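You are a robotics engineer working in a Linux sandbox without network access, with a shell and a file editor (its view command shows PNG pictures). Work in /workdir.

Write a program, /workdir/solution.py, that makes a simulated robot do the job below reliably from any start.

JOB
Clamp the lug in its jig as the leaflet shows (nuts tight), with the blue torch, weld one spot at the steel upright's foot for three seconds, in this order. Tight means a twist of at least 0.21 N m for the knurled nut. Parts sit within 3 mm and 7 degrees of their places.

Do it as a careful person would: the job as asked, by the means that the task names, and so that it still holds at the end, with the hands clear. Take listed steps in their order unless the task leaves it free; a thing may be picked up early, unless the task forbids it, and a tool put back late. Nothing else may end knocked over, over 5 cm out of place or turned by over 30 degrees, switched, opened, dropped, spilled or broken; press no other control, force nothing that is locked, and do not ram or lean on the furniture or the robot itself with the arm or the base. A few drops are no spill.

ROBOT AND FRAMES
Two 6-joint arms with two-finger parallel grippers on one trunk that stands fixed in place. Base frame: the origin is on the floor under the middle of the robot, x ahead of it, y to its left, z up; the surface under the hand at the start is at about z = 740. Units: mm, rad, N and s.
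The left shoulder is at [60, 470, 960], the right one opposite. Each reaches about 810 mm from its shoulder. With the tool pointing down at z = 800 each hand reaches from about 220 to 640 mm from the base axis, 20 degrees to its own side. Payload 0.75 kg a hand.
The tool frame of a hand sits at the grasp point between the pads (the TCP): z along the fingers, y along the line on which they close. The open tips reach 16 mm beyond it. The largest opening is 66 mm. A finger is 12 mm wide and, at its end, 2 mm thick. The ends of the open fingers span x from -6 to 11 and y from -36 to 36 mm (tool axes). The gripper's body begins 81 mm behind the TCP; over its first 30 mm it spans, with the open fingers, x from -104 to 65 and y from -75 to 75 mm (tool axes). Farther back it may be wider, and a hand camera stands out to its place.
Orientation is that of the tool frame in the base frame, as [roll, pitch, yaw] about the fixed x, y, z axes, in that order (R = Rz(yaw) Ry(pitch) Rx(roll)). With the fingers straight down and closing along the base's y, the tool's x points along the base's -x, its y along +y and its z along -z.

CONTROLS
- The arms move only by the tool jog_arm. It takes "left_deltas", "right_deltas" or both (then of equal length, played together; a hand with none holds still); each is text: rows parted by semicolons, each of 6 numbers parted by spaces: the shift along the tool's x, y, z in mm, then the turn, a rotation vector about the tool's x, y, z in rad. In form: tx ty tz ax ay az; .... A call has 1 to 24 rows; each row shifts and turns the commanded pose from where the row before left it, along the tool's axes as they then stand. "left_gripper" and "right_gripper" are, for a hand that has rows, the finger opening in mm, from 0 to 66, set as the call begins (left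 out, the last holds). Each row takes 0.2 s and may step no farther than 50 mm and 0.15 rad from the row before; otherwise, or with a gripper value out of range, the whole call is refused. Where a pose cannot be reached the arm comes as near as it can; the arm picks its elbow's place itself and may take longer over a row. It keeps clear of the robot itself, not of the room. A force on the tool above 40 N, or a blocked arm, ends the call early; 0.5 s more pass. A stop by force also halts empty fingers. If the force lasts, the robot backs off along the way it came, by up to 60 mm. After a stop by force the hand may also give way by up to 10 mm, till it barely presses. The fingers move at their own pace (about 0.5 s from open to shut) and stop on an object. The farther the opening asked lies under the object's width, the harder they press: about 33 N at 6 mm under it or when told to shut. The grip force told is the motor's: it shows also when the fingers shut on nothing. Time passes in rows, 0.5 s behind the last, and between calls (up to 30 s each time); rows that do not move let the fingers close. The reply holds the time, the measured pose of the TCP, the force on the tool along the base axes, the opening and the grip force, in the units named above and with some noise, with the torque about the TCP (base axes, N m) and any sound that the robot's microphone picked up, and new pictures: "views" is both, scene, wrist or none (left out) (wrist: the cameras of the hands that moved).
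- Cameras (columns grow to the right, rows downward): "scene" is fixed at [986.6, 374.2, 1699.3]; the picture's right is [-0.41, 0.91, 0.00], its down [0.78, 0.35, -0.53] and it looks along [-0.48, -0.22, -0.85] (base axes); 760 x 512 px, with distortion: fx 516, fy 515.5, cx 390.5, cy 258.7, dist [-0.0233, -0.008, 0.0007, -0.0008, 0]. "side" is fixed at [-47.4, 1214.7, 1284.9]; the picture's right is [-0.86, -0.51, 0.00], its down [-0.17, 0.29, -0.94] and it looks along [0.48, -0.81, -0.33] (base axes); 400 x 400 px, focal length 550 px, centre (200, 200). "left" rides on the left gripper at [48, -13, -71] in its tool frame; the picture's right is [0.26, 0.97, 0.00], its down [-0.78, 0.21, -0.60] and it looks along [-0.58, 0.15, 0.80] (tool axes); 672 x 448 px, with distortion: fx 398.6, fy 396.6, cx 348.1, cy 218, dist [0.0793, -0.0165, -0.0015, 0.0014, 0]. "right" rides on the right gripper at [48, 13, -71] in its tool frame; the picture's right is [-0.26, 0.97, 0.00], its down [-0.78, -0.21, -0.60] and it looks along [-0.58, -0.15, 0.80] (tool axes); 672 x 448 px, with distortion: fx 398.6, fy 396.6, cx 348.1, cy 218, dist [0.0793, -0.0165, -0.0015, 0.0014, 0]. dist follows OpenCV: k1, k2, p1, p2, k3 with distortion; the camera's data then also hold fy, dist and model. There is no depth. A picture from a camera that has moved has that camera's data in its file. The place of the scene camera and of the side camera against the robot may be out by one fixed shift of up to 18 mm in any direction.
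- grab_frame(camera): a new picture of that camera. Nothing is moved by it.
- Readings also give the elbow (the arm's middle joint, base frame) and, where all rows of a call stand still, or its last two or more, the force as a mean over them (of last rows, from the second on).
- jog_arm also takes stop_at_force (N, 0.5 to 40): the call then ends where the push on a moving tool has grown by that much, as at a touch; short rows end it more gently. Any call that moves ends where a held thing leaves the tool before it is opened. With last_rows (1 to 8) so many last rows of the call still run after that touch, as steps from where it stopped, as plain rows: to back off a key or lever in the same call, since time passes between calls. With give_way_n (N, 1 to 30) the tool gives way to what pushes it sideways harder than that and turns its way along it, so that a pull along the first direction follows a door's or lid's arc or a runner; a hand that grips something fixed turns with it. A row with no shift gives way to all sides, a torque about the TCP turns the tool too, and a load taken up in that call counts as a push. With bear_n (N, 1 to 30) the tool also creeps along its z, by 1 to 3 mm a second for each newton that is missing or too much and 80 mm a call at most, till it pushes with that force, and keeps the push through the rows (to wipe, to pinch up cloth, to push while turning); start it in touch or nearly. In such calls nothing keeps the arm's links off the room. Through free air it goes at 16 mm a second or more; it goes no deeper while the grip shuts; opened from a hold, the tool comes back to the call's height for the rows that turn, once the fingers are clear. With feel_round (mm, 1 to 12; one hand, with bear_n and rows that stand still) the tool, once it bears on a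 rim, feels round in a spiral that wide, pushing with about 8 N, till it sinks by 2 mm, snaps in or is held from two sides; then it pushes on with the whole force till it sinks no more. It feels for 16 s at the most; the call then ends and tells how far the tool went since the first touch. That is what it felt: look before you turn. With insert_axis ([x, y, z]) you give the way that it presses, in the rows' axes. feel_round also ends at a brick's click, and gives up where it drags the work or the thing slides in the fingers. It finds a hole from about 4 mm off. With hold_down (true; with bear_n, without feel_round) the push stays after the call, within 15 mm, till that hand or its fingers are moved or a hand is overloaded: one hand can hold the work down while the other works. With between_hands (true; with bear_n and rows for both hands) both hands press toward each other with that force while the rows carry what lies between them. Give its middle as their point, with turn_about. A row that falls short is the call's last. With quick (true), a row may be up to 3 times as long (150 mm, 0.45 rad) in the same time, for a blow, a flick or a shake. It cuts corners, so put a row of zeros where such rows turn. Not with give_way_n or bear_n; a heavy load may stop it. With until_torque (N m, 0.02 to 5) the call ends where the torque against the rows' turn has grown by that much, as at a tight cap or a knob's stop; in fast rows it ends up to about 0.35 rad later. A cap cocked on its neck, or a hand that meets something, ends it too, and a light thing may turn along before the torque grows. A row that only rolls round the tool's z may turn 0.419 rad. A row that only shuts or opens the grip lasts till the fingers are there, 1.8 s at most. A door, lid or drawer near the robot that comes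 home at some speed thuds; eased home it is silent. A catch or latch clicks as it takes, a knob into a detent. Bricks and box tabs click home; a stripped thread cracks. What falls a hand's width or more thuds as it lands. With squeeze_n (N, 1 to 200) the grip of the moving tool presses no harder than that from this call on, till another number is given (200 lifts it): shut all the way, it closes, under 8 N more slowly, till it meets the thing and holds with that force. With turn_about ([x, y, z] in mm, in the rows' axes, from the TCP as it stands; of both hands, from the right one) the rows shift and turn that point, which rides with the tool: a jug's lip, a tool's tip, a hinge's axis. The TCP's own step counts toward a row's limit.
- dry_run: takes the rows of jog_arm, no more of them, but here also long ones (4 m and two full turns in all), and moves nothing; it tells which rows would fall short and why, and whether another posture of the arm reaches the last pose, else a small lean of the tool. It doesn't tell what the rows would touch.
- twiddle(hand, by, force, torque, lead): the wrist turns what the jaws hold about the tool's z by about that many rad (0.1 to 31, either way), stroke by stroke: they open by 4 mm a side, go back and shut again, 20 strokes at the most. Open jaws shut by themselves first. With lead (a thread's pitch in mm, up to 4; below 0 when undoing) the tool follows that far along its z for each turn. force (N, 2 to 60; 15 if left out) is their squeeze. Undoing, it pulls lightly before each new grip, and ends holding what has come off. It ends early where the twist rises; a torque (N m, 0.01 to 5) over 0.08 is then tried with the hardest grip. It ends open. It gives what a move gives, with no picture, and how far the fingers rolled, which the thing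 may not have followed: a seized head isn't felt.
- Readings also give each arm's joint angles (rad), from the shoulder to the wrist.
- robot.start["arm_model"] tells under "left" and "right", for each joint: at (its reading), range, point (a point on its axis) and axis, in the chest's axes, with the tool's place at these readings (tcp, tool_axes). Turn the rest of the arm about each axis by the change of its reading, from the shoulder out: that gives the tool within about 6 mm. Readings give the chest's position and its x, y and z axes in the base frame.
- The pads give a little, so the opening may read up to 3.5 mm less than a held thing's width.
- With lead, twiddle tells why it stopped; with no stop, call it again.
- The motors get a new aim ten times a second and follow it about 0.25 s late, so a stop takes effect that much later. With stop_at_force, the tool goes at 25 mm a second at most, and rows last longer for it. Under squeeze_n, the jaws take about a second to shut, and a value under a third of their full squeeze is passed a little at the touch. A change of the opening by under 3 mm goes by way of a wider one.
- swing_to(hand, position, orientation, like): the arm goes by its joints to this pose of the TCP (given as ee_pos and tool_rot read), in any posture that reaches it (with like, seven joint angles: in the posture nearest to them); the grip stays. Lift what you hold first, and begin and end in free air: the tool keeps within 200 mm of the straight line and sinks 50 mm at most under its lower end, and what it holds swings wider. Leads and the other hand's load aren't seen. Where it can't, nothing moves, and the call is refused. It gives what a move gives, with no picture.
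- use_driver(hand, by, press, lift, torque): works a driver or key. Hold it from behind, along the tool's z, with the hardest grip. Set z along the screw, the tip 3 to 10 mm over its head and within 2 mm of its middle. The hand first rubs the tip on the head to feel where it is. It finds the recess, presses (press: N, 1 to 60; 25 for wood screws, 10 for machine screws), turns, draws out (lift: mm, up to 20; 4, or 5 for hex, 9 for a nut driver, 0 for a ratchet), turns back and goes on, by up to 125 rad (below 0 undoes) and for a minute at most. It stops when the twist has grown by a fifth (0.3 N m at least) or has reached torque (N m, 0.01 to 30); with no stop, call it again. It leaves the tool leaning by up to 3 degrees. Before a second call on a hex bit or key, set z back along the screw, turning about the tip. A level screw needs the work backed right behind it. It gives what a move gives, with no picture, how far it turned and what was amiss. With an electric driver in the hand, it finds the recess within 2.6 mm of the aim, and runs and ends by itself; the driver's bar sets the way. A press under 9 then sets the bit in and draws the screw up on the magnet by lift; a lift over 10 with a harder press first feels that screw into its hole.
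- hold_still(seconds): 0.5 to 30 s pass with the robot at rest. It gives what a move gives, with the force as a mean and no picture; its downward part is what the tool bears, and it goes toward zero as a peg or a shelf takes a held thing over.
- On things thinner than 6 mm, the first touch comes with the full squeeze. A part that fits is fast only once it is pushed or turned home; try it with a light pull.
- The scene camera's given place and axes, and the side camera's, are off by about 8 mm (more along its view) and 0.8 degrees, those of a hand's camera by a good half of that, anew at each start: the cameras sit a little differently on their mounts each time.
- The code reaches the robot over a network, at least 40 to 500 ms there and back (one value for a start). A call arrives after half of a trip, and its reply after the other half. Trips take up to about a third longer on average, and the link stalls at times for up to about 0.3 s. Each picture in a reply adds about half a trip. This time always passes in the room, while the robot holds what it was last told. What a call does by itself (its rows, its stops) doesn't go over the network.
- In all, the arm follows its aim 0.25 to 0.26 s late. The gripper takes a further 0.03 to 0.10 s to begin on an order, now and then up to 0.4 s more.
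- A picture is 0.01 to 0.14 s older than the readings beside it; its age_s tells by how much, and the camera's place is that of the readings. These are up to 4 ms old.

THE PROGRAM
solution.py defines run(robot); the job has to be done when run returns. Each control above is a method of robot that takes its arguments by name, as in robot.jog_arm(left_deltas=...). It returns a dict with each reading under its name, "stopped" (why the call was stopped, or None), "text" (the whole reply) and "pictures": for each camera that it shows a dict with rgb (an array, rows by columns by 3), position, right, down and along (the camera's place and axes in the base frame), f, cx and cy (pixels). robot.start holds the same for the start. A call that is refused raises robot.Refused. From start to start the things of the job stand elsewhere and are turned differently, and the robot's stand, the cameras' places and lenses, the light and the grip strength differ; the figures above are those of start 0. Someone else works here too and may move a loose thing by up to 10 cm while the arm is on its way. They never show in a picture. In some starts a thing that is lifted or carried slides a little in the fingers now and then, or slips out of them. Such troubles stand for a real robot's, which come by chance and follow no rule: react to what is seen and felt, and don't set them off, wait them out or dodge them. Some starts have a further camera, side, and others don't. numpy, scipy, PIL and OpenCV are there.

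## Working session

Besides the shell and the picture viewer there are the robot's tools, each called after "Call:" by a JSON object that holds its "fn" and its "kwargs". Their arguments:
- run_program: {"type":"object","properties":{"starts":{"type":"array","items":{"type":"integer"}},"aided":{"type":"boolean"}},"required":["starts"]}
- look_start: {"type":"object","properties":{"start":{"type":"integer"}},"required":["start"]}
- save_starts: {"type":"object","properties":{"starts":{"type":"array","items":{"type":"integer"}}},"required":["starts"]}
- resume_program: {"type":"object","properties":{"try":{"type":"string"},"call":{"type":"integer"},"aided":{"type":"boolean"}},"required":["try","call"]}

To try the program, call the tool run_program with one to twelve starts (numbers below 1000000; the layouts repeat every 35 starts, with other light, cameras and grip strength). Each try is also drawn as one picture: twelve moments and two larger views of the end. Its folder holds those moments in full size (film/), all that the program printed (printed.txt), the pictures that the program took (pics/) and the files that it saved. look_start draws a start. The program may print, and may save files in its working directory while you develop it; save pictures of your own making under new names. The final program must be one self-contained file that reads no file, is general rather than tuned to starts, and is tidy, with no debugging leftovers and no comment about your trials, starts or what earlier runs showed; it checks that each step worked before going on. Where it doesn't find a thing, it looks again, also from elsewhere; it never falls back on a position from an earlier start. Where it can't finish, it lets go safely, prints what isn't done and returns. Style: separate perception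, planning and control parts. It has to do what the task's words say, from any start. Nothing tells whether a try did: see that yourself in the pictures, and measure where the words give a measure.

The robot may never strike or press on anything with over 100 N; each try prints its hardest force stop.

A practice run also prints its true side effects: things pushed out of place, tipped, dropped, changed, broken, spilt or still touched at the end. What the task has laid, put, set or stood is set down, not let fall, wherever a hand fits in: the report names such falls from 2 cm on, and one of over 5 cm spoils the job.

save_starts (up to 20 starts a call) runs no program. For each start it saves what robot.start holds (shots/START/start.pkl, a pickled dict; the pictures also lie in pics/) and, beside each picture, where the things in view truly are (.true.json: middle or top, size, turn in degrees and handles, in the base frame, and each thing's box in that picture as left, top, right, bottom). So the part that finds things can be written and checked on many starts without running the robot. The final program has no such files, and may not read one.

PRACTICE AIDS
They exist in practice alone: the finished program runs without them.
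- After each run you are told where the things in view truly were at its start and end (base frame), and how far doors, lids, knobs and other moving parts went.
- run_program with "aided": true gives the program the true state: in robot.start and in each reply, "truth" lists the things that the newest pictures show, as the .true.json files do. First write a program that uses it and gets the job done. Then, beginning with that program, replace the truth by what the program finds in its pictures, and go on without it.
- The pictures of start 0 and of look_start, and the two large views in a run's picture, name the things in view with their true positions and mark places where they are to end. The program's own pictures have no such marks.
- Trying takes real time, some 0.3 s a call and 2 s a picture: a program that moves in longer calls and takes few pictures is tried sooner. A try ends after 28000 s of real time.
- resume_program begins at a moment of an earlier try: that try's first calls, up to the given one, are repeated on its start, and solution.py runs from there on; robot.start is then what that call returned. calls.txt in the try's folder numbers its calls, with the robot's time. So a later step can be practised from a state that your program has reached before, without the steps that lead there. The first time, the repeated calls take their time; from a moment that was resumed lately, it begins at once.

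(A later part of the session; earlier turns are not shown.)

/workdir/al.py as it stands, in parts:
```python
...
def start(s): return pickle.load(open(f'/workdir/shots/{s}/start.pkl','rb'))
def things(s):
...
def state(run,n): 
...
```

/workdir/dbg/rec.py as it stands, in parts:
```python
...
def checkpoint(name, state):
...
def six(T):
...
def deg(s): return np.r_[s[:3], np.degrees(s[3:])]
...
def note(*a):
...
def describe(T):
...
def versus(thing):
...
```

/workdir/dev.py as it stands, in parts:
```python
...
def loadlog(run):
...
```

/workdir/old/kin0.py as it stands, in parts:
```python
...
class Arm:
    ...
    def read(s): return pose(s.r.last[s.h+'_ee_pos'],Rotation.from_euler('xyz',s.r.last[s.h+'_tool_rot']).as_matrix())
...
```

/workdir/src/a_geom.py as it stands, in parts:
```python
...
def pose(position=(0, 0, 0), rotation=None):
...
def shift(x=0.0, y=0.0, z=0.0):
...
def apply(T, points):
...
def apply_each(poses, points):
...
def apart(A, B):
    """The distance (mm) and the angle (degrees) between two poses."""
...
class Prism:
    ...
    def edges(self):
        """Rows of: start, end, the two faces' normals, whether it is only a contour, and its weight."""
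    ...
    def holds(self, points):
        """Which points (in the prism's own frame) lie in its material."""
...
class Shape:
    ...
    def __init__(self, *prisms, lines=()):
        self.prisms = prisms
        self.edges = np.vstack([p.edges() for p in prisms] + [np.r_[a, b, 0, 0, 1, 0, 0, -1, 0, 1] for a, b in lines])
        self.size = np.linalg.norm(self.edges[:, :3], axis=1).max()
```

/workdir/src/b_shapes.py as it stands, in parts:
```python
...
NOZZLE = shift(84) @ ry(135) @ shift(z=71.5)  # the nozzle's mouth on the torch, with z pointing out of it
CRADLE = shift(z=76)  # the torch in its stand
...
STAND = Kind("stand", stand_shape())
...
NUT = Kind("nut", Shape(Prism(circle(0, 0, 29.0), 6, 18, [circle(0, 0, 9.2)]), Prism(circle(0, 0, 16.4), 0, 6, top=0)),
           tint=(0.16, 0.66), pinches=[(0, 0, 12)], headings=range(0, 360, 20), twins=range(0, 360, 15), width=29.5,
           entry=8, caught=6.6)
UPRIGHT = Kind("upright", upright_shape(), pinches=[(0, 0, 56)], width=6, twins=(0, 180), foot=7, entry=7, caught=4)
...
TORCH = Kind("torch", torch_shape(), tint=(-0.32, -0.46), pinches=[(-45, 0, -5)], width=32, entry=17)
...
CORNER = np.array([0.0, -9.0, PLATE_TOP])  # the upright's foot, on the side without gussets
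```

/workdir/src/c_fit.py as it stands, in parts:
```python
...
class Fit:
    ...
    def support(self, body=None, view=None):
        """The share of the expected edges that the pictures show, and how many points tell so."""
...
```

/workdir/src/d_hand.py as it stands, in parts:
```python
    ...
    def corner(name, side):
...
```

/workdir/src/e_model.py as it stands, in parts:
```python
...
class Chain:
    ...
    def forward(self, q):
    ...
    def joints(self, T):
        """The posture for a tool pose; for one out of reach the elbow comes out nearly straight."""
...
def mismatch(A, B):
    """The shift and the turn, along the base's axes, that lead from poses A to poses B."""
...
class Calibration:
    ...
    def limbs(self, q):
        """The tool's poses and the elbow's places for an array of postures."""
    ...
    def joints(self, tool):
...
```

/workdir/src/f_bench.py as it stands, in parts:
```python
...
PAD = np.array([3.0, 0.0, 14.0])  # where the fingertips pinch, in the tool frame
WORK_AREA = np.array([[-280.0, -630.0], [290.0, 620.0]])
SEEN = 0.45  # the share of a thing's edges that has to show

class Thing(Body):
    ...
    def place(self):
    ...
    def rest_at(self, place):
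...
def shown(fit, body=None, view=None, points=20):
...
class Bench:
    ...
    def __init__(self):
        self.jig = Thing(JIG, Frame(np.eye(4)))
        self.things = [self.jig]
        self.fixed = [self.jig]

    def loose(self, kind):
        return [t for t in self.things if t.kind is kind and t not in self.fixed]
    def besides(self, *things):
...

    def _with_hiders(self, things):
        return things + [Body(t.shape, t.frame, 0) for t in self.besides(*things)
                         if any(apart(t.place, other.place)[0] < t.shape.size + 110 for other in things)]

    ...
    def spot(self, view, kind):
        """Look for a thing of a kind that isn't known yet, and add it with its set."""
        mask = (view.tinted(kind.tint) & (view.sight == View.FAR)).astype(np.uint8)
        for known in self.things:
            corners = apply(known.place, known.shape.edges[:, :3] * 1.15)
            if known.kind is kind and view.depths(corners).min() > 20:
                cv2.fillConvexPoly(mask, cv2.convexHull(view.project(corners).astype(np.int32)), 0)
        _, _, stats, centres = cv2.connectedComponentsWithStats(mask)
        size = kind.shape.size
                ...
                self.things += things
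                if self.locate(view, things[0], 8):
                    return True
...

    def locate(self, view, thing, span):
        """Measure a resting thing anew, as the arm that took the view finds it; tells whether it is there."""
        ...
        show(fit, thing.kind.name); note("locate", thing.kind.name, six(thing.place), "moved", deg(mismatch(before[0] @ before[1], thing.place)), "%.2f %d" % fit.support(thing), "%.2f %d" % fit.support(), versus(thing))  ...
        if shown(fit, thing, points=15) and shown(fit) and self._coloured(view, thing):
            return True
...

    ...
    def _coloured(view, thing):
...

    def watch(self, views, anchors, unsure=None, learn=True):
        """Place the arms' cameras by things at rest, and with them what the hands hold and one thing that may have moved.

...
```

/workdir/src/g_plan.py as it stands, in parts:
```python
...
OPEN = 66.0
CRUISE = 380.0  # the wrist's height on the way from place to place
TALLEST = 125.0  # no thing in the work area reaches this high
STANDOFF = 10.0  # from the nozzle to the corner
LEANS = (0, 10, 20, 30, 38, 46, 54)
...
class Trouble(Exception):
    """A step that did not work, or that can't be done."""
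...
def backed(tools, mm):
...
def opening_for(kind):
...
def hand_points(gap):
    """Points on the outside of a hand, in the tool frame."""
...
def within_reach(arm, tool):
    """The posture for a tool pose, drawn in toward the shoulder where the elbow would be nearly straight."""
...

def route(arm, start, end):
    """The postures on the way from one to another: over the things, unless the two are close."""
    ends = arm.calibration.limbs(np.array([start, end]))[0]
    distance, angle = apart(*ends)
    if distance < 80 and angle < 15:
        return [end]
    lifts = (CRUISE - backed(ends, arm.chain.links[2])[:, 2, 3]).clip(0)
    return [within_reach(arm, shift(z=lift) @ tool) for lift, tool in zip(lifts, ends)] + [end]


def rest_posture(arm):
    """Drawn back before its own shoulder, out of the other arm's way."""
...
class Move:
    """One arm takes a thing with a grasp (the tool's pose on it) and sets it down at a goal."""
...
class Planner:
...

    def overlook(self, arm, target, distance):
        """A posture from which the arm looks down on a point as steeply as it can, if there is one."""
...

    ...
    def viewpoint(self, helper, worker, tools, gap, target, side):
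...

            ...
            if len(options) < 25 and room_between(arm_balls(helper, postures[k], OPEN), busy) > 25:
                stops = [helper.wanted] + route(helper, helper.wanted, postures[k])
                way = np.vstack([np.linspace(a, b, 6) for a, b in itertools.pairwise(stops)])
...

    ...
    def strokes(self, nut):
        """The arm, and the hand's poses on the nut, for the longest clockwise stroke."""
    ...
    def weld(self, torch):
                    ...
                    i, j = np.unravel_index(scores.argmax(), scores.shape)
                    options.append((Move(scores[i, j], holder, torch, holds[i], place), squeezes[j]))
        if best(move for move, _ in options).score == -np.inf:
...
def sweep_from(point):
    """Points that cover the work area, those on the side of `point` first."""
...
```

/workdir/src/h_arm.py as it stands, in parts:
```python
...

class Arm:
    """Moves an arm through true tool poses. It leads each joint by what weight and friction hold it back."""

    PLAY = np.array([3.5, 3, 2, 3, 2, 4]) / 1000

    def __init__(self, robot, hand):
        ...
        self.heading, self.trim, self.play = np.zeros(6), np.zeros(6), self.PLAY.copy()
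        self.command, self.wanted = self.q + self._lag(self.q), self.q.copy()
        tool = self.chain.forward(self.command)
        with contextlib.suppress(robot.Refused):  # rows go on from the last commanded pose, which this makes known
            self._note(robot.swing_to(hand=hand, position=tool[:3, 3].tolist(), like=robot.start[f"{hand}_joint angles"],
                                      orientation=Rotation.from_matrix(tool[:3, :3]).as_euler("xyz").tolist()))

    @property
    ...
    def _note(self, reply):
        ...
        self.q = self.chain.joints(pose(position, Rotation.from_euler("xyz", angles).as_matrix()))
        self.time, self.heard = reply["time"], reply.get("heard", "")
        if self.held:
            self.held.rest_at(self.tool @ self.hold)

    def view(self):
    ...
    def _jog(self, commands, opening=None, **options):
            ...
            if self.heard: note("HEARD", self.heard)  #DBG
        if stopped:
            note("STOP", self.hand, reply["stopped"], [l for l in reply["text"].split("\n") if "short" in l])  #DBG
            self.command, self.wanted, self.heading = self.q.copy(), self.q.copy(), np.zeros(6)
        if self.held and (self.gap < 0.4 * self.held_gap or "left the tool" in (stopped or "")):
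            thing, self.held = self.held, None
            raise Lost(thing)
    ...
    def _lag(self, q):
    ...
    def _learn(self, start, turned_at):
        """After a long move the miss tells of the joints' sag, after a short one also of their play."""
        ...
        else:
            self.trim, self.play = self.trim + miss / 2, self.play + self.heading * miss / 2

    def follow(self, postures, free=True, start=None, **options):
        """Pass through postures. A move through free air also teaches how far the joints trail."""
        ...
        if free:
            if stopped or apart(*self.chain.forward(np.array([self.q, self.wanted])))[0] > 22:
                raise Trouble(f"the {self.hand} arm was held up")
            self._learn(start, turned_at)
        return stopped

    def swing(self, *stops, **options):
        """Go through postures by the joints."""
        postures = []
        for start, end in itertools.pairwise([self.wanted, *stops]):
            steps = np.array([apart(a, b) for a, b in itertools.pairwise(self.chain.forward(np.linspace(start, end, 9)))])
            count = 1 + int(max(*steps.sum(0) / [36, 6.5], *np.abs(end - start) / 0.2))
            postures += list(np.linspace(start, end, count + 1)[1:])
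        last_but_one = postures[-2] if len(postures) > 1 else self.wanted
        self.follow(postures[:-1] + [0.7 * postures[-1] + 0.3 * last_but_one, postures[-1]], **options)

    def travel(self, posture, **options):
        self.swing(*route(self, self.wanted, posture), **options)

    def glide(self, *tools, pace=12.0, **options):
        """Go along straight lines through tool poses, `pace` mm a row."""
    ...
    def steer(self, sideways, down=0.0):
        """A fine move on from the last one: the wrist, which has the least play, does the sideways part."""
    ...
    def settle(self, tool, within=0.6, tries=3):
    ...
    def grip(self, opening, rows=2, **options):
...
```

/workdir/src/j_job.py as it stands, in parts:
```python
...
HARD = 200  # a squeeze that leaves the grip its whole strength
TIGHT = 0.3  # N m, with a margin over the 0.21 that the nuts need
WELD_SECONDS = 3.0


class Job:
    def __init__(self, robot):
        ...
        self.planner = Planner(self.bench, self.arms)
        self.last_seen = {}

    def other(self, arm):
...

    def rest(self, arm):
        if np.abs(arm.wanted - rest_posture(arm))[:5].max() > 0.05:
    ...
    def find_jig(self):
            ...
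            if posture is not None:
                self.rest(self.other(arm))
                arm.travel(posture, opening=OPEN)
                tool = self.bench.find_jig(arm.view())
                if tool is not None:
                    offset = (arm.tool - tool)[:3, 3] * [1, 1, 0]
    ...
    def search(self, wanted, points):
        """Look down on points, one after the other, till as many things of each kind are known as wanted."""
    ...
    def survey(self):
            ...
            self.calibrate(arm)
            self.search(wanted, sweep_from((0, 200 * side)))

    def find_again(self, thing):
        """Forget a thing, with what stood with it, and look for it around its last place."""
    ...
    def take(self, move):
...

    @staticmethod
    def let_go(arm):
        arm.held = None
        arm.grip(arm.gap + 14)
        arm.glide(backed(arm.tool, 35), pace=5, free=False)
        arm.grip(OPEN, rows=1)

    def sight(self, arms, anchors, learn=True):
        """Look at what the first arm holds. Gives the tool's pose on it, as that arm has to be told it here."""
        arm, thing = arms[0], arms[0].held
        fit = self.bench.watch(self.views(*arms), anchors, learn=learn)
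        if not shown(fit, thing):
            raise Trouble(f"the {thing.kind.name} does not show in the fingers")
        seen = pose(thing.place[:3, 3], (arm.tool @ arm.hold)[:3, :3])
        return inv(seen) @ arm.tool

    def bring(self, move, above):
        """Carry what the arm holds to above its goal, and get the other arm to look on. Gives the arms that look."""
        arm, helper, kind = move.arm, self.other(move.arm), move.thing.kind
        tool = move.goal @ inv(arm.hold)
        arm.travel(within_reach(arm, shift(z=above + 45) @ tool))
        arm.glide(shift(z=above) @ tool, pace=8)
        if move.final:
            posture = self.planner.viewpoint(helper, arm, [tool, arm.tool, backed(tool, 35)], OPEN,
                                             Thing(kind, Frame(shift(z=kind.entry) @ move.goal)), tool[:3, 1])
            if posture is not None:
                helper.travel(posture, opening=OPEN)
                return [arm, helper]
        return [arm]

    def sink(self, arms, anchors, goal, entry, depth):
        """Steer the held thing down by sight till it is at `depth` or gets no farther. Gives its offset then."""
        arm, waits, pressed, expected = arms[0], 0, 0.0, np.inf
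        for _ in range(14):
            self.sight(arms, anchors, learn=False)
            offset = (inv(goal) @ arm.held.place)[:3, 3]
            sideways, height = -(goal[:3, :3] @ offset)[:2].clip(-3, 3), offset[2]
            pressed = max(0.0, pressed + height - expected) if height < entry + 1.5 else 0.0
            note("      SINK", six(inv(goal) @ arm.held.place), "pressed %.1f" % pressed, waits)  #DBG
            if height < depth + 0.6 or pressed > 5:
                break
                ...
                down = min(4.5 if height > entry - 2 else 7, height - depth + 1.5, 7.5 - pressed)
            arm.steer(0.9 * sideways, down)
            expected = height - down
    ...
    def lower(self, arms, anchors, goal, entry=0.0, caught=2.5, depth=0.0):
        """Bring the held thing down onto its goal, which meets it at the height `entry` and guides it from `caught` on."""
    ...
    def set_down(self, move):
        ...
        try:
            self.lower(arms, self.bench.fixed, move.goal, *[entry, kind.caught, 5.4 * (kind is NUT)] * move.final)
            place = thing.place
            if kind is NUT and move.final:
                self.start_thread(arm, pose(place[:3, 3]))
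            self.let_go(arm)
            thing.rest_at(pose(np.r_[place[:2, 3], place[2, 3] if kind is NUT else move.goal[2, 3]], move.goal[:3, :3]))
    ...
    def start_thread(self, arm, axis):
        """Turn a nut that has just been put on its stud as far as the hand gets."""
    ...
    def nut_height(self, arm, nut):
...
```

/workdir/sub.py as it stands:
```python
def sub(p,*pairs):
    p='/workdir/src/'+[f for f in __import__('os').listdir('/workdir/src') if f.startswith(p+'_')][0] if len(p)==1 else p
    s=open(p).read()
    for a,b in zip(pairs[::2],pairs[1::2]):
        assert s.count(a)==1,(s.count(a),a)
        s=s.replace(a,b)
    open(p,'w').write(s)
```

```bash
cd /workdir; grep -rhi "refus" runs/*/printed.txt runs/*/calls.txt | cut -c1-300 | sort | uniq -c | head; grep -h swing_to runs/*/calls.txt | cut -c1-220 | tail -12; ./pr 016:12 85 191 | grep -E 'SINK|SET|MOVE|grip'
```

```text
      1 Refused: it found no way there; nothing moved
1 3.0 s swing_to
1 3.0 s swing_to
1 1.2 s swing_to
2 2.4 s swing_to
1 1.2 s swing_to
2 2.5 s swing_to
85 SET plate True [0.18 0.06 -0.2 0.36 -0.1 -0.07]
85 MOVE clamp left [-42. 170. 0. -0. -0. -120.] -0.24 head 60 lean 20 camz 0.3
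95 gripped 21.8 [1.52 0.43 0.34 -0.16 -0.32 0.04]
103 SINK [-0.13 0.02 5.8 0.15 -0.08 -0.08] pressed 0.0 0
105 SINK [0.17 0.48 2.93 0.27 -0.14 0.03] pressed 0.0 0
107 SINK [0.91 1.08 -0.58 0.43 -0.1 -0.01] pressed 0.9 0
111 MOVE clamp left final -0.38 head 0 lean 54 camz -0.8
121 gripped 21.4 [0.03 -0.95 -0.16 0.11 -0.08 -0.03]
134 SINK [1.93 3.7 22.82 0.62 0.38 0.26] pressed 0.0 0
137 SINK [-0.59 -1.44 20.19 -1.29 0.93 0.18] pressed 0.0 1
140 SINK [-0.14 -1.61 20.08 -0.8 0.37 -0.38] pressed 0.0 2
143 SINK [-0.39 -0.17 19.35 -0.09 0.58 -0.38] pressed 0.0 3
146 SINK [0.22 0.73 18.34 0.13 0.36 0.09] pressed 3.5 3
149 SINK [0.91 -1.11 18.55 -0.78 0.26 0.01] pressed 7.7 3
158 SINK [0.42 -3.28 24.2 -0.29 0.13 -0.3] pressed 0.0 0
161 SINK [-0.02 -0.71 24.23 0.61 0.31 0.02] pressed 0.0 0
164 SINK [-0.12 1.22 23.57 1.06 0.26 0.33] pressed 0.0 0
167 SINK [0.41 -1.86 24.06 0.02 -0.1 -0.03] pressed 0.0 0
170 SINK [-1.14 -0.18 19.85 1.1 0.18 -0.4] pressed 0.0 0
173 SINK [0.24 1.25 18.46 1.35 -0.26 -0.2] pressed 3.1 0
176 SINK [-0.12 0.18 11.46 1.03 -0.02 0.] pressed 0.5 0
179 SINK [0.12 -0.07 7.8 0.98 -0.57 -0.26] pressed 3.8 0
182 SINK [-0.46 0.85 2.12 1.47 -0.36 -0.21] pressed 1.8 0
185 SINK [0.23 -0.11 0.15 0.95 -0.87 -0.12] pressed 3.5 0
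191 SET clamp True [-0.02 -0.17 -0.33 0.35 -0.03 -0.02]
191 MOVE clamp left final 0.72 head -0 lean 10 camz 0.2
```

```bash
cd /workdir; cat > tmp/x.py <<'E'
from al import *
L=loadlog('016:4'); J=state('016:4',409).jig_at
last=None
for e in L[283:410]:
    r=e['reply']
    for t in r.get('truth',[]):
        if 'nut' in t['name'] and abs(t['centre'][0]-J[0]-74)<5: last=t
    if e['name']=='jog_arm' and e['args'].get('right_gripper')==0:
        T=pose(r['right_ee_pos'],Rotation.from_euler('xyz',r['right_tool_rot']).as_matrix()); F=np.array(r['right_force']); M=np.array(r['right_moment'])
        arm=-T[:3,:3]@PAD/1000
        print(e['n'],e['args'].get('squeeze_n'),len(e['args']['right_deltas'].split(';')),r['right_finger_gap'],r['right_finger_force'],F,M,'axis %.2f'%(M+np.cross(arm,F))[2],last and (last['centre'][2]-740,last['yaw']),bool(r['stopped']))
print(last)
E
python3 - < tmp/x.py
```

```text
292 15 18 29.4 13.0 [-4.7 -7.2  1. ] [ 0.12 -0.07  0.08] axis 0.12 (55.0, 87.0) False
295 15 18 29.4 12.9 [-7.5 -8.5  0.2] [0.08 0.05 0.12] axis 0.17 (55.0, 2.0) False
298 15 18 28.7 13.3 [-4.8 -7.  -0.7] [-0.01  0.02  0.1 ] axis 0.14 (54.0, -76.0) False
301 15 18 28.7 13.1 [-6.9 -9.3  0.4] [0.08 0.   0.08] axis 0.14 (54.0, -166.0) False
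304 15 18 29.0 13.1 [-7.2 -9.   0.3] [0.1  0.01 0.09] axis 0.14 (54.0, 107.0) False
307 15 18 29.0 12.9 [ -9.9 -10.5   2.6] [0.13 0.02 0.11] axis 0.17 (54.0, 21.0) False
310 15 18 29.4 13.3 [-7.9 -8.6  1.9] [ 0.15 -0.05  0.12] axis 0.17 (53.0, -64.0) False
313 15 18 29.4 13.1 [-7.1 -9.6  1. ] [0.06 0.03 0.12] axis 0.18 (53.0, -150.0) False
316 200 18 29.0 28.5 [-7.  -7.   1.5] [0.08 0.03 0.16] axis 0.20 (53.0, 126.0) False
319 200 18 28.3 28.7 [-8.5 -9.3  2.6] [0.35 0.03 0.06] axis 0.12 (52.0, 41.0) False
322 200 18 28.3 28.7 [-6.5 -9.   0.5] [0.09 0.09 0.09] axis 0.14 (52.0, -45.0) False
325 200 18 28.3 29.0 [ -9.5 -10.5   2.7] [ 0.15 -0.01  0.08] axis 0.14 (52.0, -134.0) False
328 200 18 28.3 29.8 [-9.4 -9.2  3.9] [-0.01  0.11  0.04] axis 0.09 (51.0, 137.0) False
331 200 18 28.7 29.0 [-4.9 -8.4  0.7] [-0.09  0.09  0.12] axis 0.17 (51.0, 50.0) False
334 200 18 29.0 28.8 [ -8.4 -10.    2.5] [0.07 0.04 0.09] axis 0.15 (51.0, -35.0) False
337 200 18 29.0 28.4 [-6.3 -8.4  0.3] [0.06 0.03 0.1 ] axis 0.15 (51.0, -123.0) False
340 200 18 29.0 29.1 [-8.8 -9.   3.5] [0.28 0.03 0.1 ] axis 0.15 (50.0, 152.0) False
343 200 18 28.3 28.3 [ -8.  -10.3   2.6] [0.34 0.03 0.09] axis 0.15 (50.0, 71.0) False
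346 200 18 28.3 29.2 [-6.9 -8.4  2.1] [0.29 0.03 0.08] axis 0.13 (50.0, -15.0) False
349 200 18 28.7 29.1 [-8.9 -8.8  1.6] [ 0.09 -0.01  0.13] axis 0.18 (49.0, -102.0) False
352 200 18 28.3 28.9 [-6.  -7.6  1.2] [-0.02  0.11  0.14] axis 0.19 (49.0, 167.0) False
355 200 18 28.7 29.0 [-5.2 -7.3  0.9] [-0.03 -0.01  0.46] axis 0.50 (49.0, 112.0) False
358 200 18 28.7 29.4 [ -6.9 -10.    3.1] [-0.01 -0.02  0.46] axis 0.52 (49.0, 110.0) False
361 200 18 28.7 29.2 [-4.1 -6.5  1.7] [-0.26  0.12  0.27] axis 0.31 (49.0, 109.0) False
364 200 18 28.7 29.1 [-4.7 -7.1  0.6] [ 0.03 -0.01  0.44] axis 0.48 (49.0, 108.0) False
370 200 18 28.3 28.9 [-6.1 -9.7  0.8] [-0.06  0.03  0.54] axis 0.60 (49.0, 108.0) False
376 200 18 28.3 29.0 [-5.  -9.8  0.6] [0.05 0.01 0.56] axis 0.62 (49.0, 107.0) False
382 200 18 28.3 28.9 [-7.1 -9.8  2.1] [0.1  0.02 0.47] axis 0.53 (49.0, 106.0) False
388 200 18 28.3 28.8 [-5.9 -8.1  0.8] [ 0.1  -0.03  0.54] axis 0.59 (49.0, 106.0) False
393 200 18 28.3 29.2 [-4.7 -9.5  0.9] [ 0.02 -0.04  0.42] axis 0.48 (49.0, 105.0) False
397 200 8 28.3 28.3 [-7.9 -9.1  2.4] [0.21 0.11 0.38] axis 0.40 (49.0, 105.0) False
399 200 8 28.3 29.5 [-7.1 -8.2  2. ] [ 0.3  -0.05  0.24] axis 0.26 (49.0, 105.0) False
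401 200 8 28.3 29.0 [-6.2 -7.2  2.1] [0.3  0.07 0.37] axis 0.39 (49.0, 105.0) False
403 200 8 28.3 28.7 [-7.4 -6.5  2.4] [0.25 0.12 0.31] axis 0.32 (49.0, 104.0) False
405 200 8 28.3 28.8 [-5.4 -6.1  1. ] [0.25 0.16 0.26] axis 0.27 (49.0, 104.0) False
{'name': 'knurled nut', 'centre': [568.0, -30.0, 789.0], 'size': [30.0, 30.0, 18.0], 'yaw': 104.0, 'tilt': 0, 'foot_top_z': [780.0, 798.0]}
```

```bash
cd /workdir; grep -l -i click runs/*/printed.txt; cat exp/e7.py; cat > tmp/x.py <<'E'
from al import *
for run in ('016:4','016:12'):
    L=loadlog(run); out=[]
    for a,e in zip(L[:-1],L[1:]):
        if e['name']=='jog_arm' and 'time' in a['reply'] and a['name']=='jog_arm':
            k=[k for k in e['args'] if 'deltas' in k][0]; h=k[:-7]; n=len(e['args'][k].split(';'))
            if n<=2: out.append((n,a['reply'][h+'_finger_gap'],e['reply'][h+'_finger_gap'],round(e['reply']['time']-a['reply']['time']-0.2*n,2)))
    print(out[:30]); print([e['reply'].keys() for e in L if e['name']=='grab_frame'][0])
E
python3 - < tmp/x.py
```

```text
runs/010_start17/printed.txt
def both(L,R,b,ctx,label):
    vs=[L.view(),R.view()]
    for a,v in zip((L,R),vs): mm,dg=a.calibration.doubt(a.q); v.frame.sigma=spread(2*mm+1,2*dg+.3)
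    b.frame.parent=vs[0].frame
    for v in vs: search([v],ctx+[b],v.frame,step_grid([3,3,4,1.5,1.5,2],[1.5,1.5,2,.75,.75,1]),4)
    F=Fit(vs,ctx+[b],(8,6,4,3)); show(F,label)
    print(REC.n,label,'in jig',six(inv(ctx[0].frame.world)@b.frame.world),'H',six(b.frame.local),[('%.2f %d'%F.support(x,v)) for v in vs for x in(ctx[0],b)],'moved',[deg(mismatch(v.frame.expected,v.frame.local)) for v in vs],'F',L.force,truth(label))
    return inv(L.tool)@b.frame.world
def put(L,R,b,seat,ctx,label,zs,entry):
    H=b.frame.local; go(L,shift(0,0,80)@seat@inv(H))
    for z in zs:
        L.glide(shift(0,0,z)@seat@inv(H),pace=max(.7,(z-entry)/2),free=z>entry); print('z',z); H=both(L,R,b,ctx,label)
    L.grip(24); rep(L,'open'); L.glide(shift(0,0,45)@L.tool); L.grip(66); b.frame=Frame(seat); locate(R,[b]+ctx,label+'_seated',4,3); print(truth(label))
def run(robot):
    r=Rec(robot,N0)
    try:
        L,R,W=restore(STATE); jig=W['jig'][0]; J=jig.frame.local; ctx=[jig]+W['plate']+W['clamp']; U=W['upright'][0]; g1,g2=W['gusset']; bd=W['board'][0]
        pick(L,U,hand_at((0,0,56),0,20,1),24,[bd,U,g1,g2],'upright')
        go(R,eye_at(R,J[:3,3]+[0,0,30],-90,35,200,0))
        put(L,R,U,J@shift(0,-6,28),ctx,'upright',(30,14,10,8,6,3,-1),7); ctx.append(U)
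        pick(L,g1,hand_at((0,-4,18),-90,20,1),24,[bd,g1,g2],'gusset')
        go(R,eye_at(R,J[:3,3]+[0,12,30],170,45,200,0))
        put(L,R,g1,J@shift(25,12,28),ctx,'gusset',(30,14,10,8,6,3,-1),7); ctx.append(g1)
        pick(L,g2,hand_at((0,-4,18),-90,10,1),24,[bd,g2],'gusset')
        put(L,R,g2,J@shift(-30,110,7),ctx,'gusset',(20,6,2,0,-2),1)
        pick(L,g2,hand_at((0,-4,18),-90,35,1),24,[g2]+ctx,'gusset')
        put(L,R,g2,J@shift(-25,12,28),ctx,'gusset',(30,14,10,8,6,3,-1),7); ctx.append(g2)
        L.glide(shift(0,0,60)@L.tool); park(L); park(R); checkpoint('lug',(L,R,W))
        S=J@shift(20,-280,0)@rz(90); st=Body(STAND,Frame(S)); to=Body(TORCH,Frame(CRADLE,None,st.frame))
        o=[o for o in weld_options(L,R,J,to.frame.world,ctx) if o[1]==(45,20,45)][0]; print(o[:6]); T,gR,gL=o[6:]
        pick(R,to,gR,50,[st,to],'torch'); sight(R,[st]+ctx,'torch',to); print(truth('torch'))
        go(R,shift(0,-30,70)@T@inv(to.frame.local)); sight(R,ctx,'torch',to); print(truth('torch'))
        R.glide(shift(0,-8,8)@T@inv(to.frame.local)); go(L,T@gL@shift(z=-90)); H=both(R,L,to,ctx,'torch')
        R.glide(T@inv(H),pace=2); L.glide(T@gL@shift(z=-40)); H=both(R,L,to,ctx,'torch')
        L.glide(to.frame.world@gL,pace=5); H=both(R,L,to,ctx,'torch'); L.settle(to.frame.world@gL); W['t']=to; W['s']=st; checkpoint('weld',(L,R,W))
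        L.grip(0); print(r.last['text'],[t for t in r.last.get('truth',[]) if 'trig' in t['name']]); R.view(); print(r.last['text'],[t for t in r.last['truth'] if 'trig' in t['name']])
        L.grip(0); print(r.last['text']); rep(L,'sq'); rep(R,'sq'); L.grip(60); print(r.last['text']);  H=both(R,L,to,ctx,'torch')
        L.glide(T@gL@shift(z=-90)); park(L); R.glide(shift(0,-30,70)@T@inv(H)); R.view()
        hover(R,to,st.frame.world@CRADLE,18,[st],'torch'); lower(R,to,st.frame.world@CRADLE,(10,4,0,-2),10); release(R,to,st.frame.world@CRADLE,50,[st],'torch')
        R.glide(shift(0,0,80)@R.tool); go(R,eye_at(R,J[:3,3]+[0,0,30],-90,50,170,0)); R.view()
    except Exception: traceback.print_exc()
    finally: r.save()
[(2, 66.1, 66.1, 0.8), (2, 66.1, 57.7, 1.1), (1, 66.1, 66.1, 0.8), (2, 65.8, 61.2, 1.0), (2, 61.2, 66.1, 1.1), (1, 66.1, 66.1, 0.8), (2, 35.7, 35.7, 0.8), (2, 35.7, 21.7, 1.1), (1, 35.7, 65.5, 1.1), (2, 66.1, 66.1, 0.8), (2, 36.0, 21.3, 1.0), (1, 35.3, 66.1, 1.9), (2, 65.5, 65.5, 0.8), (2, 65.5, 61.2, 1.6), (2, 61.2, 61.2, 0.8), (2, 61.2, 66.1, 1.0), (1, 66.1, 66.1, 0.8), (2, 36.0, 21.7, 1.1), (1, 35.7, 65.5, 1.1), (2, 43.0, 29.0, 1.0), (2, 29.0, 43.0, 1.9), (1, 43.0, 66.1, 1.4), (2, 28.3, 42.3, 1.9), (1, 42.3, 66.1, 1.7), (2, 43.0, 43.0, 0.8), (2, 43.0, 28.7, 1.1), (2, 28.3, 42.3, 1.4)]
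dict_keys(['stopped', 'text', 'taken', 'truth', 'pictures'])
[(1, 65.9, 65.9, 0.7), (2, 65.9, 65.9, 0.7), (2, 65.9, 57.6, 0.8), (1, 65.9, 65.9, 0.7), (2, 36.2, 21.8, 0.8), (1, 35.5, 65.6, 0.9), (2, 35.5, 21.4, 0.9), (1, 35.2, 65.9, 0.8), (2, 65.9, 65.9, 0.7), (2, 35.8, 21.8, 0.9)]
dict_keys(['stopped', 'text', 'taken', 'truth', 'pictures'])
```

```bash
cd /workdir; cat > tmp/x.py <<'E'
from al import *
L=loadlog('010:17')
k=[i for i,e in enumerate(L) if 'click' in e['reply']['text']]; print(k)
for e in L[k[0]-3:k[0]+7]:
    r=e['reply']; print(e['n'],e['name'],{a:(len(v.split(';')) if isinstance(v,str) else v) for a,v in e['args'].items()},r.get('time'),r.get('taken'),r.get('left_finger_gap'),r.get('left_finger_force'),r.get('heard'),r.get('right_ee_pos'),[t for t in r.get('truth',[]) if 'trig' in t['name']])
print(L[k[0]+1]['reply']['text'], L[k[0]+1]['reply']['pictures'])
E
python3 - < tmp/x.py; tail -32 runs/010_start17/calls.txt | head -12
```

```text
[185]
315 jog_arm {'left_deltas': 1} 468.1 None 65.8 0.0 None [353.5, -141.1, 870.3] [{'name': 'blue torch trigger', 'centre': [404.0, -110.0, 866.0], 'handles': [[407.0, -111.0, 869.0]], 'moves': 'slides', 'axis': [-0.69, 0.34, -0.64], 'now': -0.0, 'shut_open': [0.0, 5.0]}]
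316 jog_arm {'left_deltas': 1} 468.8 None 65.8 0.0 None [353.6, -141.1, 870.4] [{'name': 'blue torch trigger', 'centre': [404.0, -110.0, 866.0], 'handles': [[407.0, -111.0, 869.0]], 'moves': 'slides', 'axis': [-0.69, 0.34, -0.64], 'now': -0.0, 'shut_open': [0.0, 5.0]}]
317 jog_arm {'left_deltas': 1} 469.6 None 65.8 0.0 None [353.6, -141.0, 870.4] [{'name': 'blue torch trigger', 'centre': [404.0, -110.0, 866.0], 'handles': [[407.0, -111.0, 869.0]], 'moves': 'slides', 'axis': [-0.69, 0.34, -0.64], 'now': -0.0, 'shut_open': [0.0, 5.0]}]
318 jog_arm {'left_deltas': 2, 'left_gripper': 0.0} 471.2 None 34.4 33.1 click [353.2, -140.3, 870.3] [{'name': 'blue torch trigger', 'centre': [400.0, -107.0, 863.0], 'handles': [[403.0, -108.0, 866.0]], 'moves': 'slides', 'axis': [-0.7, 0.32, -0.63], 'now': 5.1, 'shut_open': [0.0, 5.0]}]
319 grab_frame {'camera': 1} None  None None None None [{'name': 'blue torch trigger', 'centre': [400.0, -107.0, 863.0], 'handles': [[403.0, -108.0, 866.0]], 'moves': 'slides', 'axis': [-0.7, 0.32, -0.63], 'now': 5.1, 'shut_open': [0.0, 5.0]}]
320 jog_arm {'left_deltas': 2, 'left_gripper': 0.0} 472.3 None 34.4 33.6 None [353.2, -140.2, 870.3] [{'name': 'blue torch trigger', 'centre': [400.0, -107.0, 863.0], 'handles': [[403.0, -108.0, 866.0]], 'moves': 'slides', 'axis': [-0.7, 0.32, -0.63], 'now': 5.1, 'shut_open': [0.0, 5.0]}]
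321 jog_arm {'left_deltas': 2, 'left_gripper': 60.0} 473.5 None 60.4 0.0 None [353.3, -140.2, 870.2] [{'name': 'blue torch trigger', 'centre': [404.0, -109.0, 866.0], 'handles': [[407.0, -110.0, 869.0]], 'moves': 'slides', 'axis': [-0.7, 0.32, -0.63], 'now': -0.0, 'shut_open': [0.0, 5.0]}]
322 grab_frame {'camera': 1} None  None None None None [{'name': 'blue torch trigger', 'centre': [404.0, -109.0, 866.0], 'handles': [[407.0, -110.0, 869.0]], 'moves': 'slides', 'axis': [-0.7, 0.32, -0.63], 'now': -0.0, 'shut_open': [0.0, 5.0]}]
323 grab_frame {'camera': 1} None  None None None None [{'name': 'blue torch trigger', 'centre': [404.0, -109.0, 866.0], 'handles': [[407.0, -110.0, 869.0]], 'moves': 'slides', 'axis': [-0.7, 0.32, -0.63], 'now': -0.0, 'shut_open': [0.0, 5.0]}]
324 jog_arm {'left_deltas': 8} 476.6 None 60.4 0.1 None [353.4, -140.2, 870.3] [{'name': 'blue torch trigger', 'centre': [404.0, -109.0, 866.0], 'handles': [[407.0, -110.0, 869.0]], 'moves': 'slides', 'axis': [-0.7, 0.32, -0.63], 'now': -0.0, 'shut_open': [0.0, 5.0]}]
taken {'right': {'position': array([ 418.7, -171.4,  917.6]), 'right': array([ 0.12, -0.76, -0.64]), 'down': array([-0.62, -0.56,  0.55]), 'along': array([-0.77,  0.34, -0.54]), 'f': 398.6, 'cx': 348.1, 'cy': 218.0, 'fy': 396.6, 'dist': array([ 0.08, -0.02, -0.  ,  0.  ,  0.  ]), 'model': 'radial', 'age_s': 0.029, 'file': '/workdir/runs/010_start17/pics/362_right.png'}}
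313 465.8 s grab_frame
314 467.3 s jog_arm
315 468.1 s jog_arm
316 468.8 s jog_arm
317 469.6 s jog_arm
318 471.2 s jog_arm
319 471.3 s grab_frame
320 472.3 s jog_arm
321 473.5 s jog_arm
322 473.5 s grab_frame
323 473.6 s grab_frame
324 476.6 s jog_arm
```

```bash
cd /workdir; cat > tmp/x.py <<'E'
from sub import sub
sub('h','''    PLAY = np.array([3.5, 3, 2, 3, 2, 4]) / 1000
''','''    PLAY = np.array([3.5, 3, 2, 1.5, 1, 2]) / 1000
    MOST_PLAY = np.array([6, 15, 15, 1.5, 1, 2]) / 1000
''','''        self.command, self.wanted = self.q + self._lag(self.q), self.q.copy()
        tool = self.chain.forward(self.command)
        with contextlib.suppress(robot.Refused):  # rows go on from the last commanded pose, which this makes known
            self._note(robot.swing_to(hand=hand, position=tool[:3, 3].tolist(), like=robot.start[f"{hand}_joint angles"],
                                      orientation=Rotation.from_matrix(tool[:3, :3]).as_euler("xyz").tolist()))
''','''        self._anchor()
''','''        self.time, self.heard = reply["time"], reply.get("heard", "")
        if self.held:
            self.held.rest_at(self.tool @ self.hold)
''','''        self.time, self.heard, self.readings = reply["time"], reply.get("heard", ""), reply[f"{self.hand}_joint angles"]
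        if self.held:
            self.held.rest_at(self.tool @ self.hold)

    def _anchor(self):
        """Rows go on from the last commanded pose. A swing to where the arm stands makes that pose known."""
        self.command, self.wanted, self.heading, self.adrift = self.q.copy(), self.q.copy(), np.zeros(6), True
        command = self.q + self._lag(self.q)
        tool = self.chain.forward(command)
        with contextlib.suppress(self.robot.Refused):
            self._note(self.robot.swing_to(hand=self.hand, position=tool[:3, 3].tolist(), like=self.readings,
                                           orientation=Rotation.from_matrix(tool[:3, :3]).as_euler("xyz").tolist()))
            self.command, self.adrift = command, False
        if self.adrift: note("ADRIFT")  #DBG
''','''        if stopped:
            note("STOP", self.hand, reply["stopped"], [l for l in reply["text"].split("\\n") if "short" in l])  #DBG
            self.command, self.wanted, self.heading = self.q.copy(), self.q.copy(), np.zeros(6)
''','''        if stopped:
            note("STOP", self.hand, reply["stopped"], [l for l in reply["text"].split("\\n") if "short" in l])  #DBG
            self._anchor()
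''','''            self.trim, self.play = self.trim + miss / 2, self.play + self.heading * miss / 2
''','''            play = (self.play + self.heading * miss / 2).clip(0, self.MOST_PLAY)
            self.trim, self.play = self.trim + miss - self.heading * (play - self.play), play
''','''            if stopped or apart(*self.chain.forward(np.array([self.q, self.wanted])))[0] > 22:
                raise Trouble(f"the {self.hand} arm was held up")
            self._learn(start, turned_at)
''','''            if stopped or apart(*self.chain.forward(np.array([self.q, self.wanted])))[0] > 25 + 25 * self.adrift:
                raise Trouble(f"the {self.hand} arm was held up")
            if self.adrift:
                self._anchor()
            else:
                self._learn(start, turned_at)
''','''    def travel(self, posture, **options):
        self.swing(*route(self, self.wanted, posture), **options)

''','')
sub('g','''CRUISE = 380.0  # the wrist's height on the way from place to place
TALLEST = 125.0  # no thing in the work area reaches this high
''','','''def route(arm, start, end):
    """The postures on the way from one to another: over the things, unless the two are close."""
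    ends = arm.calibration.limbs(np.array([start, end]))[0]
    distance, angle = apart(*ends)
    if distance < 80 and angle < 15:
        return [end]
    lifts = (CRUISE - backed(ends, arm.chain.links[2])[:, 2, 3]).clip(0)
    return [within_reach(arm, shift(z=lift) @ tool) for lift, tool in zip(lifts, ends)] + [end]


''','','''    def overlook(self, arm, target, distance):''','''    def route(self, arm, end):
        """The postures on an arm's way to another: up, over the things, and down."""
        ends = arm.calibration.limbs(np.array([arm.wanted, end]))[0]
        local = hand_points(OPEN)
        if arm.held:
            local = np.vstack([local, apply(arm.hold, arm.held.shape.corners)])
        lowest = apply_each(ends, local)[..., 2].min(1)
        for height in range(70, 260, 20):
            stops = [within_reach(arm, shift(z=height - low) @ tool) if low < height else q
                     for low, tool, q in zip(lowest, ends, (arm.wanted, end))]
            points = apply_each(arm.calibration.limbs(np.linspace(*stops, 20))[0], local)
            if np.all(points[..., 2] > self.bench.skyline(points, arm.held) + 30):
                break
        return stops + [end]

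    def overlook(self, arm, target, distance):''','route(helper, helper.wanted, postures[k])','self.route(helper, postures[k])')
sub('a','''        self.size = np.linalg.norm(self.edges[:, :3], axis=1).max()
''','''        self.corners = np.unique(self.edges[:, :6].reshape(-1, 3), axis=0)
        self.corners = self.corners[ConvexHull(self.corners).vertices]
        self.size = np.linalg.norm(self.corners, axis=1).max()
''')
sub('f','''SEEN = 0.45''','''TALLEST = 125.0  # no thing in the work area reaches this high
SEEN = 0.45''','''        self.fixed = [self.jig]
''','''        self.fixed = [self.jig]
        self.surveyed = False
''','''    def _with_hiders(self, things):''','''    def skyline(self, points, held):
        """How high the things near each point may reach."""
        heights = np.full(points.shape[:-1], 0.0 if self.surveyed else TALLEST)
        for thing in self.besides(held):
            near = np.linalg.norm(points[..., :2] - thing.place[:2, 3], axis=-1) < 1.3 * thing.shape.size + 30
            heights[near] = heights[near].clip(apply(thing.place, thing.shape.corners)[:, 2].max())
        return heights

    def _with_hiders(self, things):''','''                if self.locate(view, things[0], 8):''','''                if self.locate(view, things[0], 8, 0.58):''',
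'def locate(self, view, thing, span):','def locate(self, view, thing, span, share=SEEN):',
'if shown(fit, thing, points=15) and shown(fit) and self._coloured(view, thing):','if shown(fit, thing, points=15) and fit.support()[0] > share:')
s=open('src/f_bench.py').read(); a=s.index('    @staticmethod\n    def _coloured'); b=s.index('    def watch('); open('src/f_bench.py','w').write(s[:a]+s[b:])
sub('h','''        for start, end in itertools.pairwise([self.wanted, *stops]):
            steps = np.array([apart(a, b) for a, b in itertools.pairwise(self.chain.forward(np.linspace(start, end, 9)))])
            count = 1 + int(max(*steps.sum(0) / [36, 6.5], *np.abs(end - start) / 0.2))
            postures += list(np.linspace(start, end, count + 1)[1:])
        last_but_one = postures[-2] if len(postures) > 1 else self.wanted
        self.follow(postures[:-1] + [0.7 * postures[-1] + 0.3 * last_but_one, postures[-1]], **options)
''','''        for start, end in itertools.pairwise([self.wanted, *stops]):
            poses = self.chain.forward(np.linspace(start, end, 9))
            way = np.sum([apart(a, b) for a, b in itertools.pairwise(poses)], 0)
            count = int(0.99 + max(*way / [36, 6.5], *np.abs(end - start) / 0.2))
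            postures += list(np.linspace(start, end, count + 1)[1:])
        last_but_one = postures[-2] if len(postures) > 1 else self.wanted
        self.follow(postures[:-1] + [0.7 * stops[-1] + 0.3 * last_but_one, stops[-1]], **options)
''')
s=open('src/j_job.py').read()
import re
s=re.sub(r'\b(arm|helper|other)\.travel\(',r'self.travel(\1, ',s); open('src/j_job.py','w').write(s)
sub('b','entry=8, caught=6.6','entry=8, caught=7')
sub('j','''        self.last_seen = {}
''','','''    def rest(self, arm):''','''    def travel(self, arm, posture, **options):
        arm.swing(*self.planner.route(arm, posture), **options)

    def rest(self, arm):''','''            self.search(wanted, sweep_from((0, 200 * side)))
''','''            self.search(wanted, sweep_from((0, 200 * side)))
        self.bench.surveyed = True
''','arm.steer(0.9 * sideways, down)','arm.steer(0.8 * sideways, down)','5.4 * (kind is NUT)','6.0 * (kind is NUT)',
'''                self.start_thread(arm, pose(place[:3, 3]))
''','''                self.rest(self.other(arm))
                self.start_thread(arm, pose(place[:3, 3]))
                arms = [arm]
''')
s=open('src/j_job.py').read(); a=s.index('    @staticmethod\n    def stroke'); 
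s=s[:a]+'''    @staticmethod
    def stroke(arm, nut, grasps, **options):
        """Take the hand round the nut's axis. Gives the twist (N m) that the arm reads about it at the end."""
        postures = [arm.calibration.joints(nut.place @ grasp) for grasp in grasps]
        arm.follow(postures[:1] * 2 + postures, **options)
        return (arm.moment + np.cross(arm.force, arm.tool[:3, :3] @ PAD) / 1000)[2]

    def screw_down(self, nut, seat):
        """Turn a nut, stroke by stroke, till it is down on its clamp and has stood the twist several times."""
        nut.rest_at(shift(*seat[:2, 3], nut.place[2, 3]))
        arm, grasps = self.planner.strokes(nut)
        note("STROKES", arm.hand, len(grasps), describe(grasps[0]), describe(grasps[-1]))  #DBG
        self.rest(self.other(arm))
        self.travel(arm, within_reach(arm, shift(z=45) @ nut.place @ grasps[0]), opening=opening_for(NUT))
        arm.glide(shift(z=22) @ nut.place @ grasps[0], pace=6)
        self.nut_height(arm, nut)
        arm.glide(nut.place @ grasps[0], pace=3)
        idle, firm = [], 0
        for _ in range(600 // len(grasps)):
            arm.settle(nut.place @ grasps[0], 1.5)
            left = self.nut_height(arm, nut) - seat[2, 3]
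            twist = self.stroke(arm, nut, grasps, free=False, opening=0, squeeze_n=15 if left > 4 else HARD)
            note("stroke left %.2f twist %.2f gap %.1f" % (left, twist, arm.gap), arm.force, "err", deg(mismatch(nut.place @ grasps[-1], arm.tool)), versus(nut))  #DBG
            if left > 1:
                idle.append(twist)
            else:
                firm += twist - np.median(idle or [FRICTION]) > TIGHT
            if firm == 4:
                break
            self.stroke(arm, nut, grasps[::-1], opening=opening_for(NUT))
        self.let_go(arm)
        if firm < 2:
            raise Trouble("the nut does not get tight")

    # ---- The weld

    def aim(self, arms, goal):
        """Bring the torch to its pose at the corner."""
        arm = arms[0]
        for height in (10, 3, 0, 0, 0):
            grasp = self.sight(arms, self.bench.fixed)
            note("nozzle", apply(arm.held.place, NOZZLE[:3, 3]) - CORNER)  #DBG
            if apart(arm.held.place @ NOZZLE, goal @ NOZZLE)[0] < 2:
                break
            arm.glide(shift(z=height) @ goal @ grasp, pace=2)

    def squeeze_trigger(self, arm):
        """Hold the trigger down for the weld's time. The fingers shut and open equally late after their orders."""
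        arm.grip(50, rows=1)
        before = arm.time
        arm.grip(50, rows=1)
        began, overhead = arm.time, min(arm.time - before - ROW, 1.2)
        try:
            arm.grip(0, rows=2, squeeze_n=HARD)
            down = "click" in arm.heard or TORCH.width - 3 < arm.gap < TORCH.width + 3.5
            note("trigger", arm.time - began, arm.gap, arm.heard)  #DBG
            if down:
                arm.grip(0, rows=max(1, round((began + WELD_SECONDS - arm.time - overhead) / ROW)))
            note("held", arm.time - began)  #DBG
        finally:
            arm.grip(OPEN, rows=1)
        return down

    def weld(self):
        torch, = self.bench.loose(TORCH)
        stand, = self.bench.loose(STAND)
        move, squeeze = self.planner.weld(torch)
        arm, other = move.arm, self.other(move.arm)
        note("WELD", round(move.score, 2), six(move.goal), (move.goal @ NOZZLE)[:3, 2])  #DBG
        self.take(move)
        self.bring(move, 25)
        self.travel(other, within_reach(other, backed(move.goal @ squeeze, 110)), opening=OPEN)
        self.aim([arm, other], move.goal)
        for distance in (45, 0):
            other.glide(backed(torch.place @ squeeze, distance), pace=6)
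            self.sight([arm, other], self.bench.fixed)
        other.settle(torch.place @ squeeze, 1)
        note("nozzle", apply(arm.held.place, NOZZLE[:3, 3]) - CORNER)  #DBG
        checkpoint("aimed", self)  #DBG
        self.squeeze_trigger(other)
        self.sight([arm, other], self.bench.fixed)
        note("nozzle", apply(arm.held.place, NOZZLE[:3, 3]) - CORNER)  #DBG
        other.glide(backed(other.tool, 70))
        other.swing(within_reach(other, backed(other.tool, 40)))
        self.rest(other)
        arm.glide(shift(0, -20, 40) @ arm.tool)
        back = Move(0, arm, torch, move.grasp, stand.place @ CRADLE, False)
        self.lower(self.bring(back, 45), [stand], back.goal)
        self.let_go(arm)
        self.rest(arm)


'''
open('src/j_job.py','w').write(s)
sub('j','''TIGHT = 0.3  # N m, with a margin over the 0.21 that the nuts need
WELD_SECONDS = 3.0
''','''TIGHT = 0.25  # N m, with a margin over the 0.21 that the nuts need
FRICTION = 0.15  # N m that the joints' friction commonly adds to a twist's reading
WELD_SECONDS = 3.3  # with a margin for a gripper that begins late
''')
sub('h','class Arm:','ROW = 0.2  # seconds\n\n\nclass Arm:')
sub('g','options.append((Move(scores[i, j], holder, torch, holds[i], place), squeezes[j]))','options.append((Move(scores[i, j], holder, torch, holds[i], place, False), squeezes[j]))')
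E
python3 - < tmp/x.py; python3 build.py exp/main.py; N='[17,3]' python3 - < tmp/plan.py
```

```text
1843 lines
17 [445.  20.] pL20f:0.97 cL38f:0.79 cL30f:1.00 nR38f:0.93 (L30/108) nR30f:1.00 (L0/144) uL20f:0.99 gL38f:1.00>gL38f:1.00 gL20f:0.99>gL30f:1.00 w1.05 5s
3 [495. -30.] pL46f:0.35 cL30f:0.59>cR38f:0.59 cL20f:0.78 nR38f:0.93 (R38/84) nR30f:1.00 (R0/150) uL10:0.92>uR38f:1.00 gL20f:0.64>gL46f:0.64 gL20f:0.96>gL46f:0.96 w1.01 6s
```

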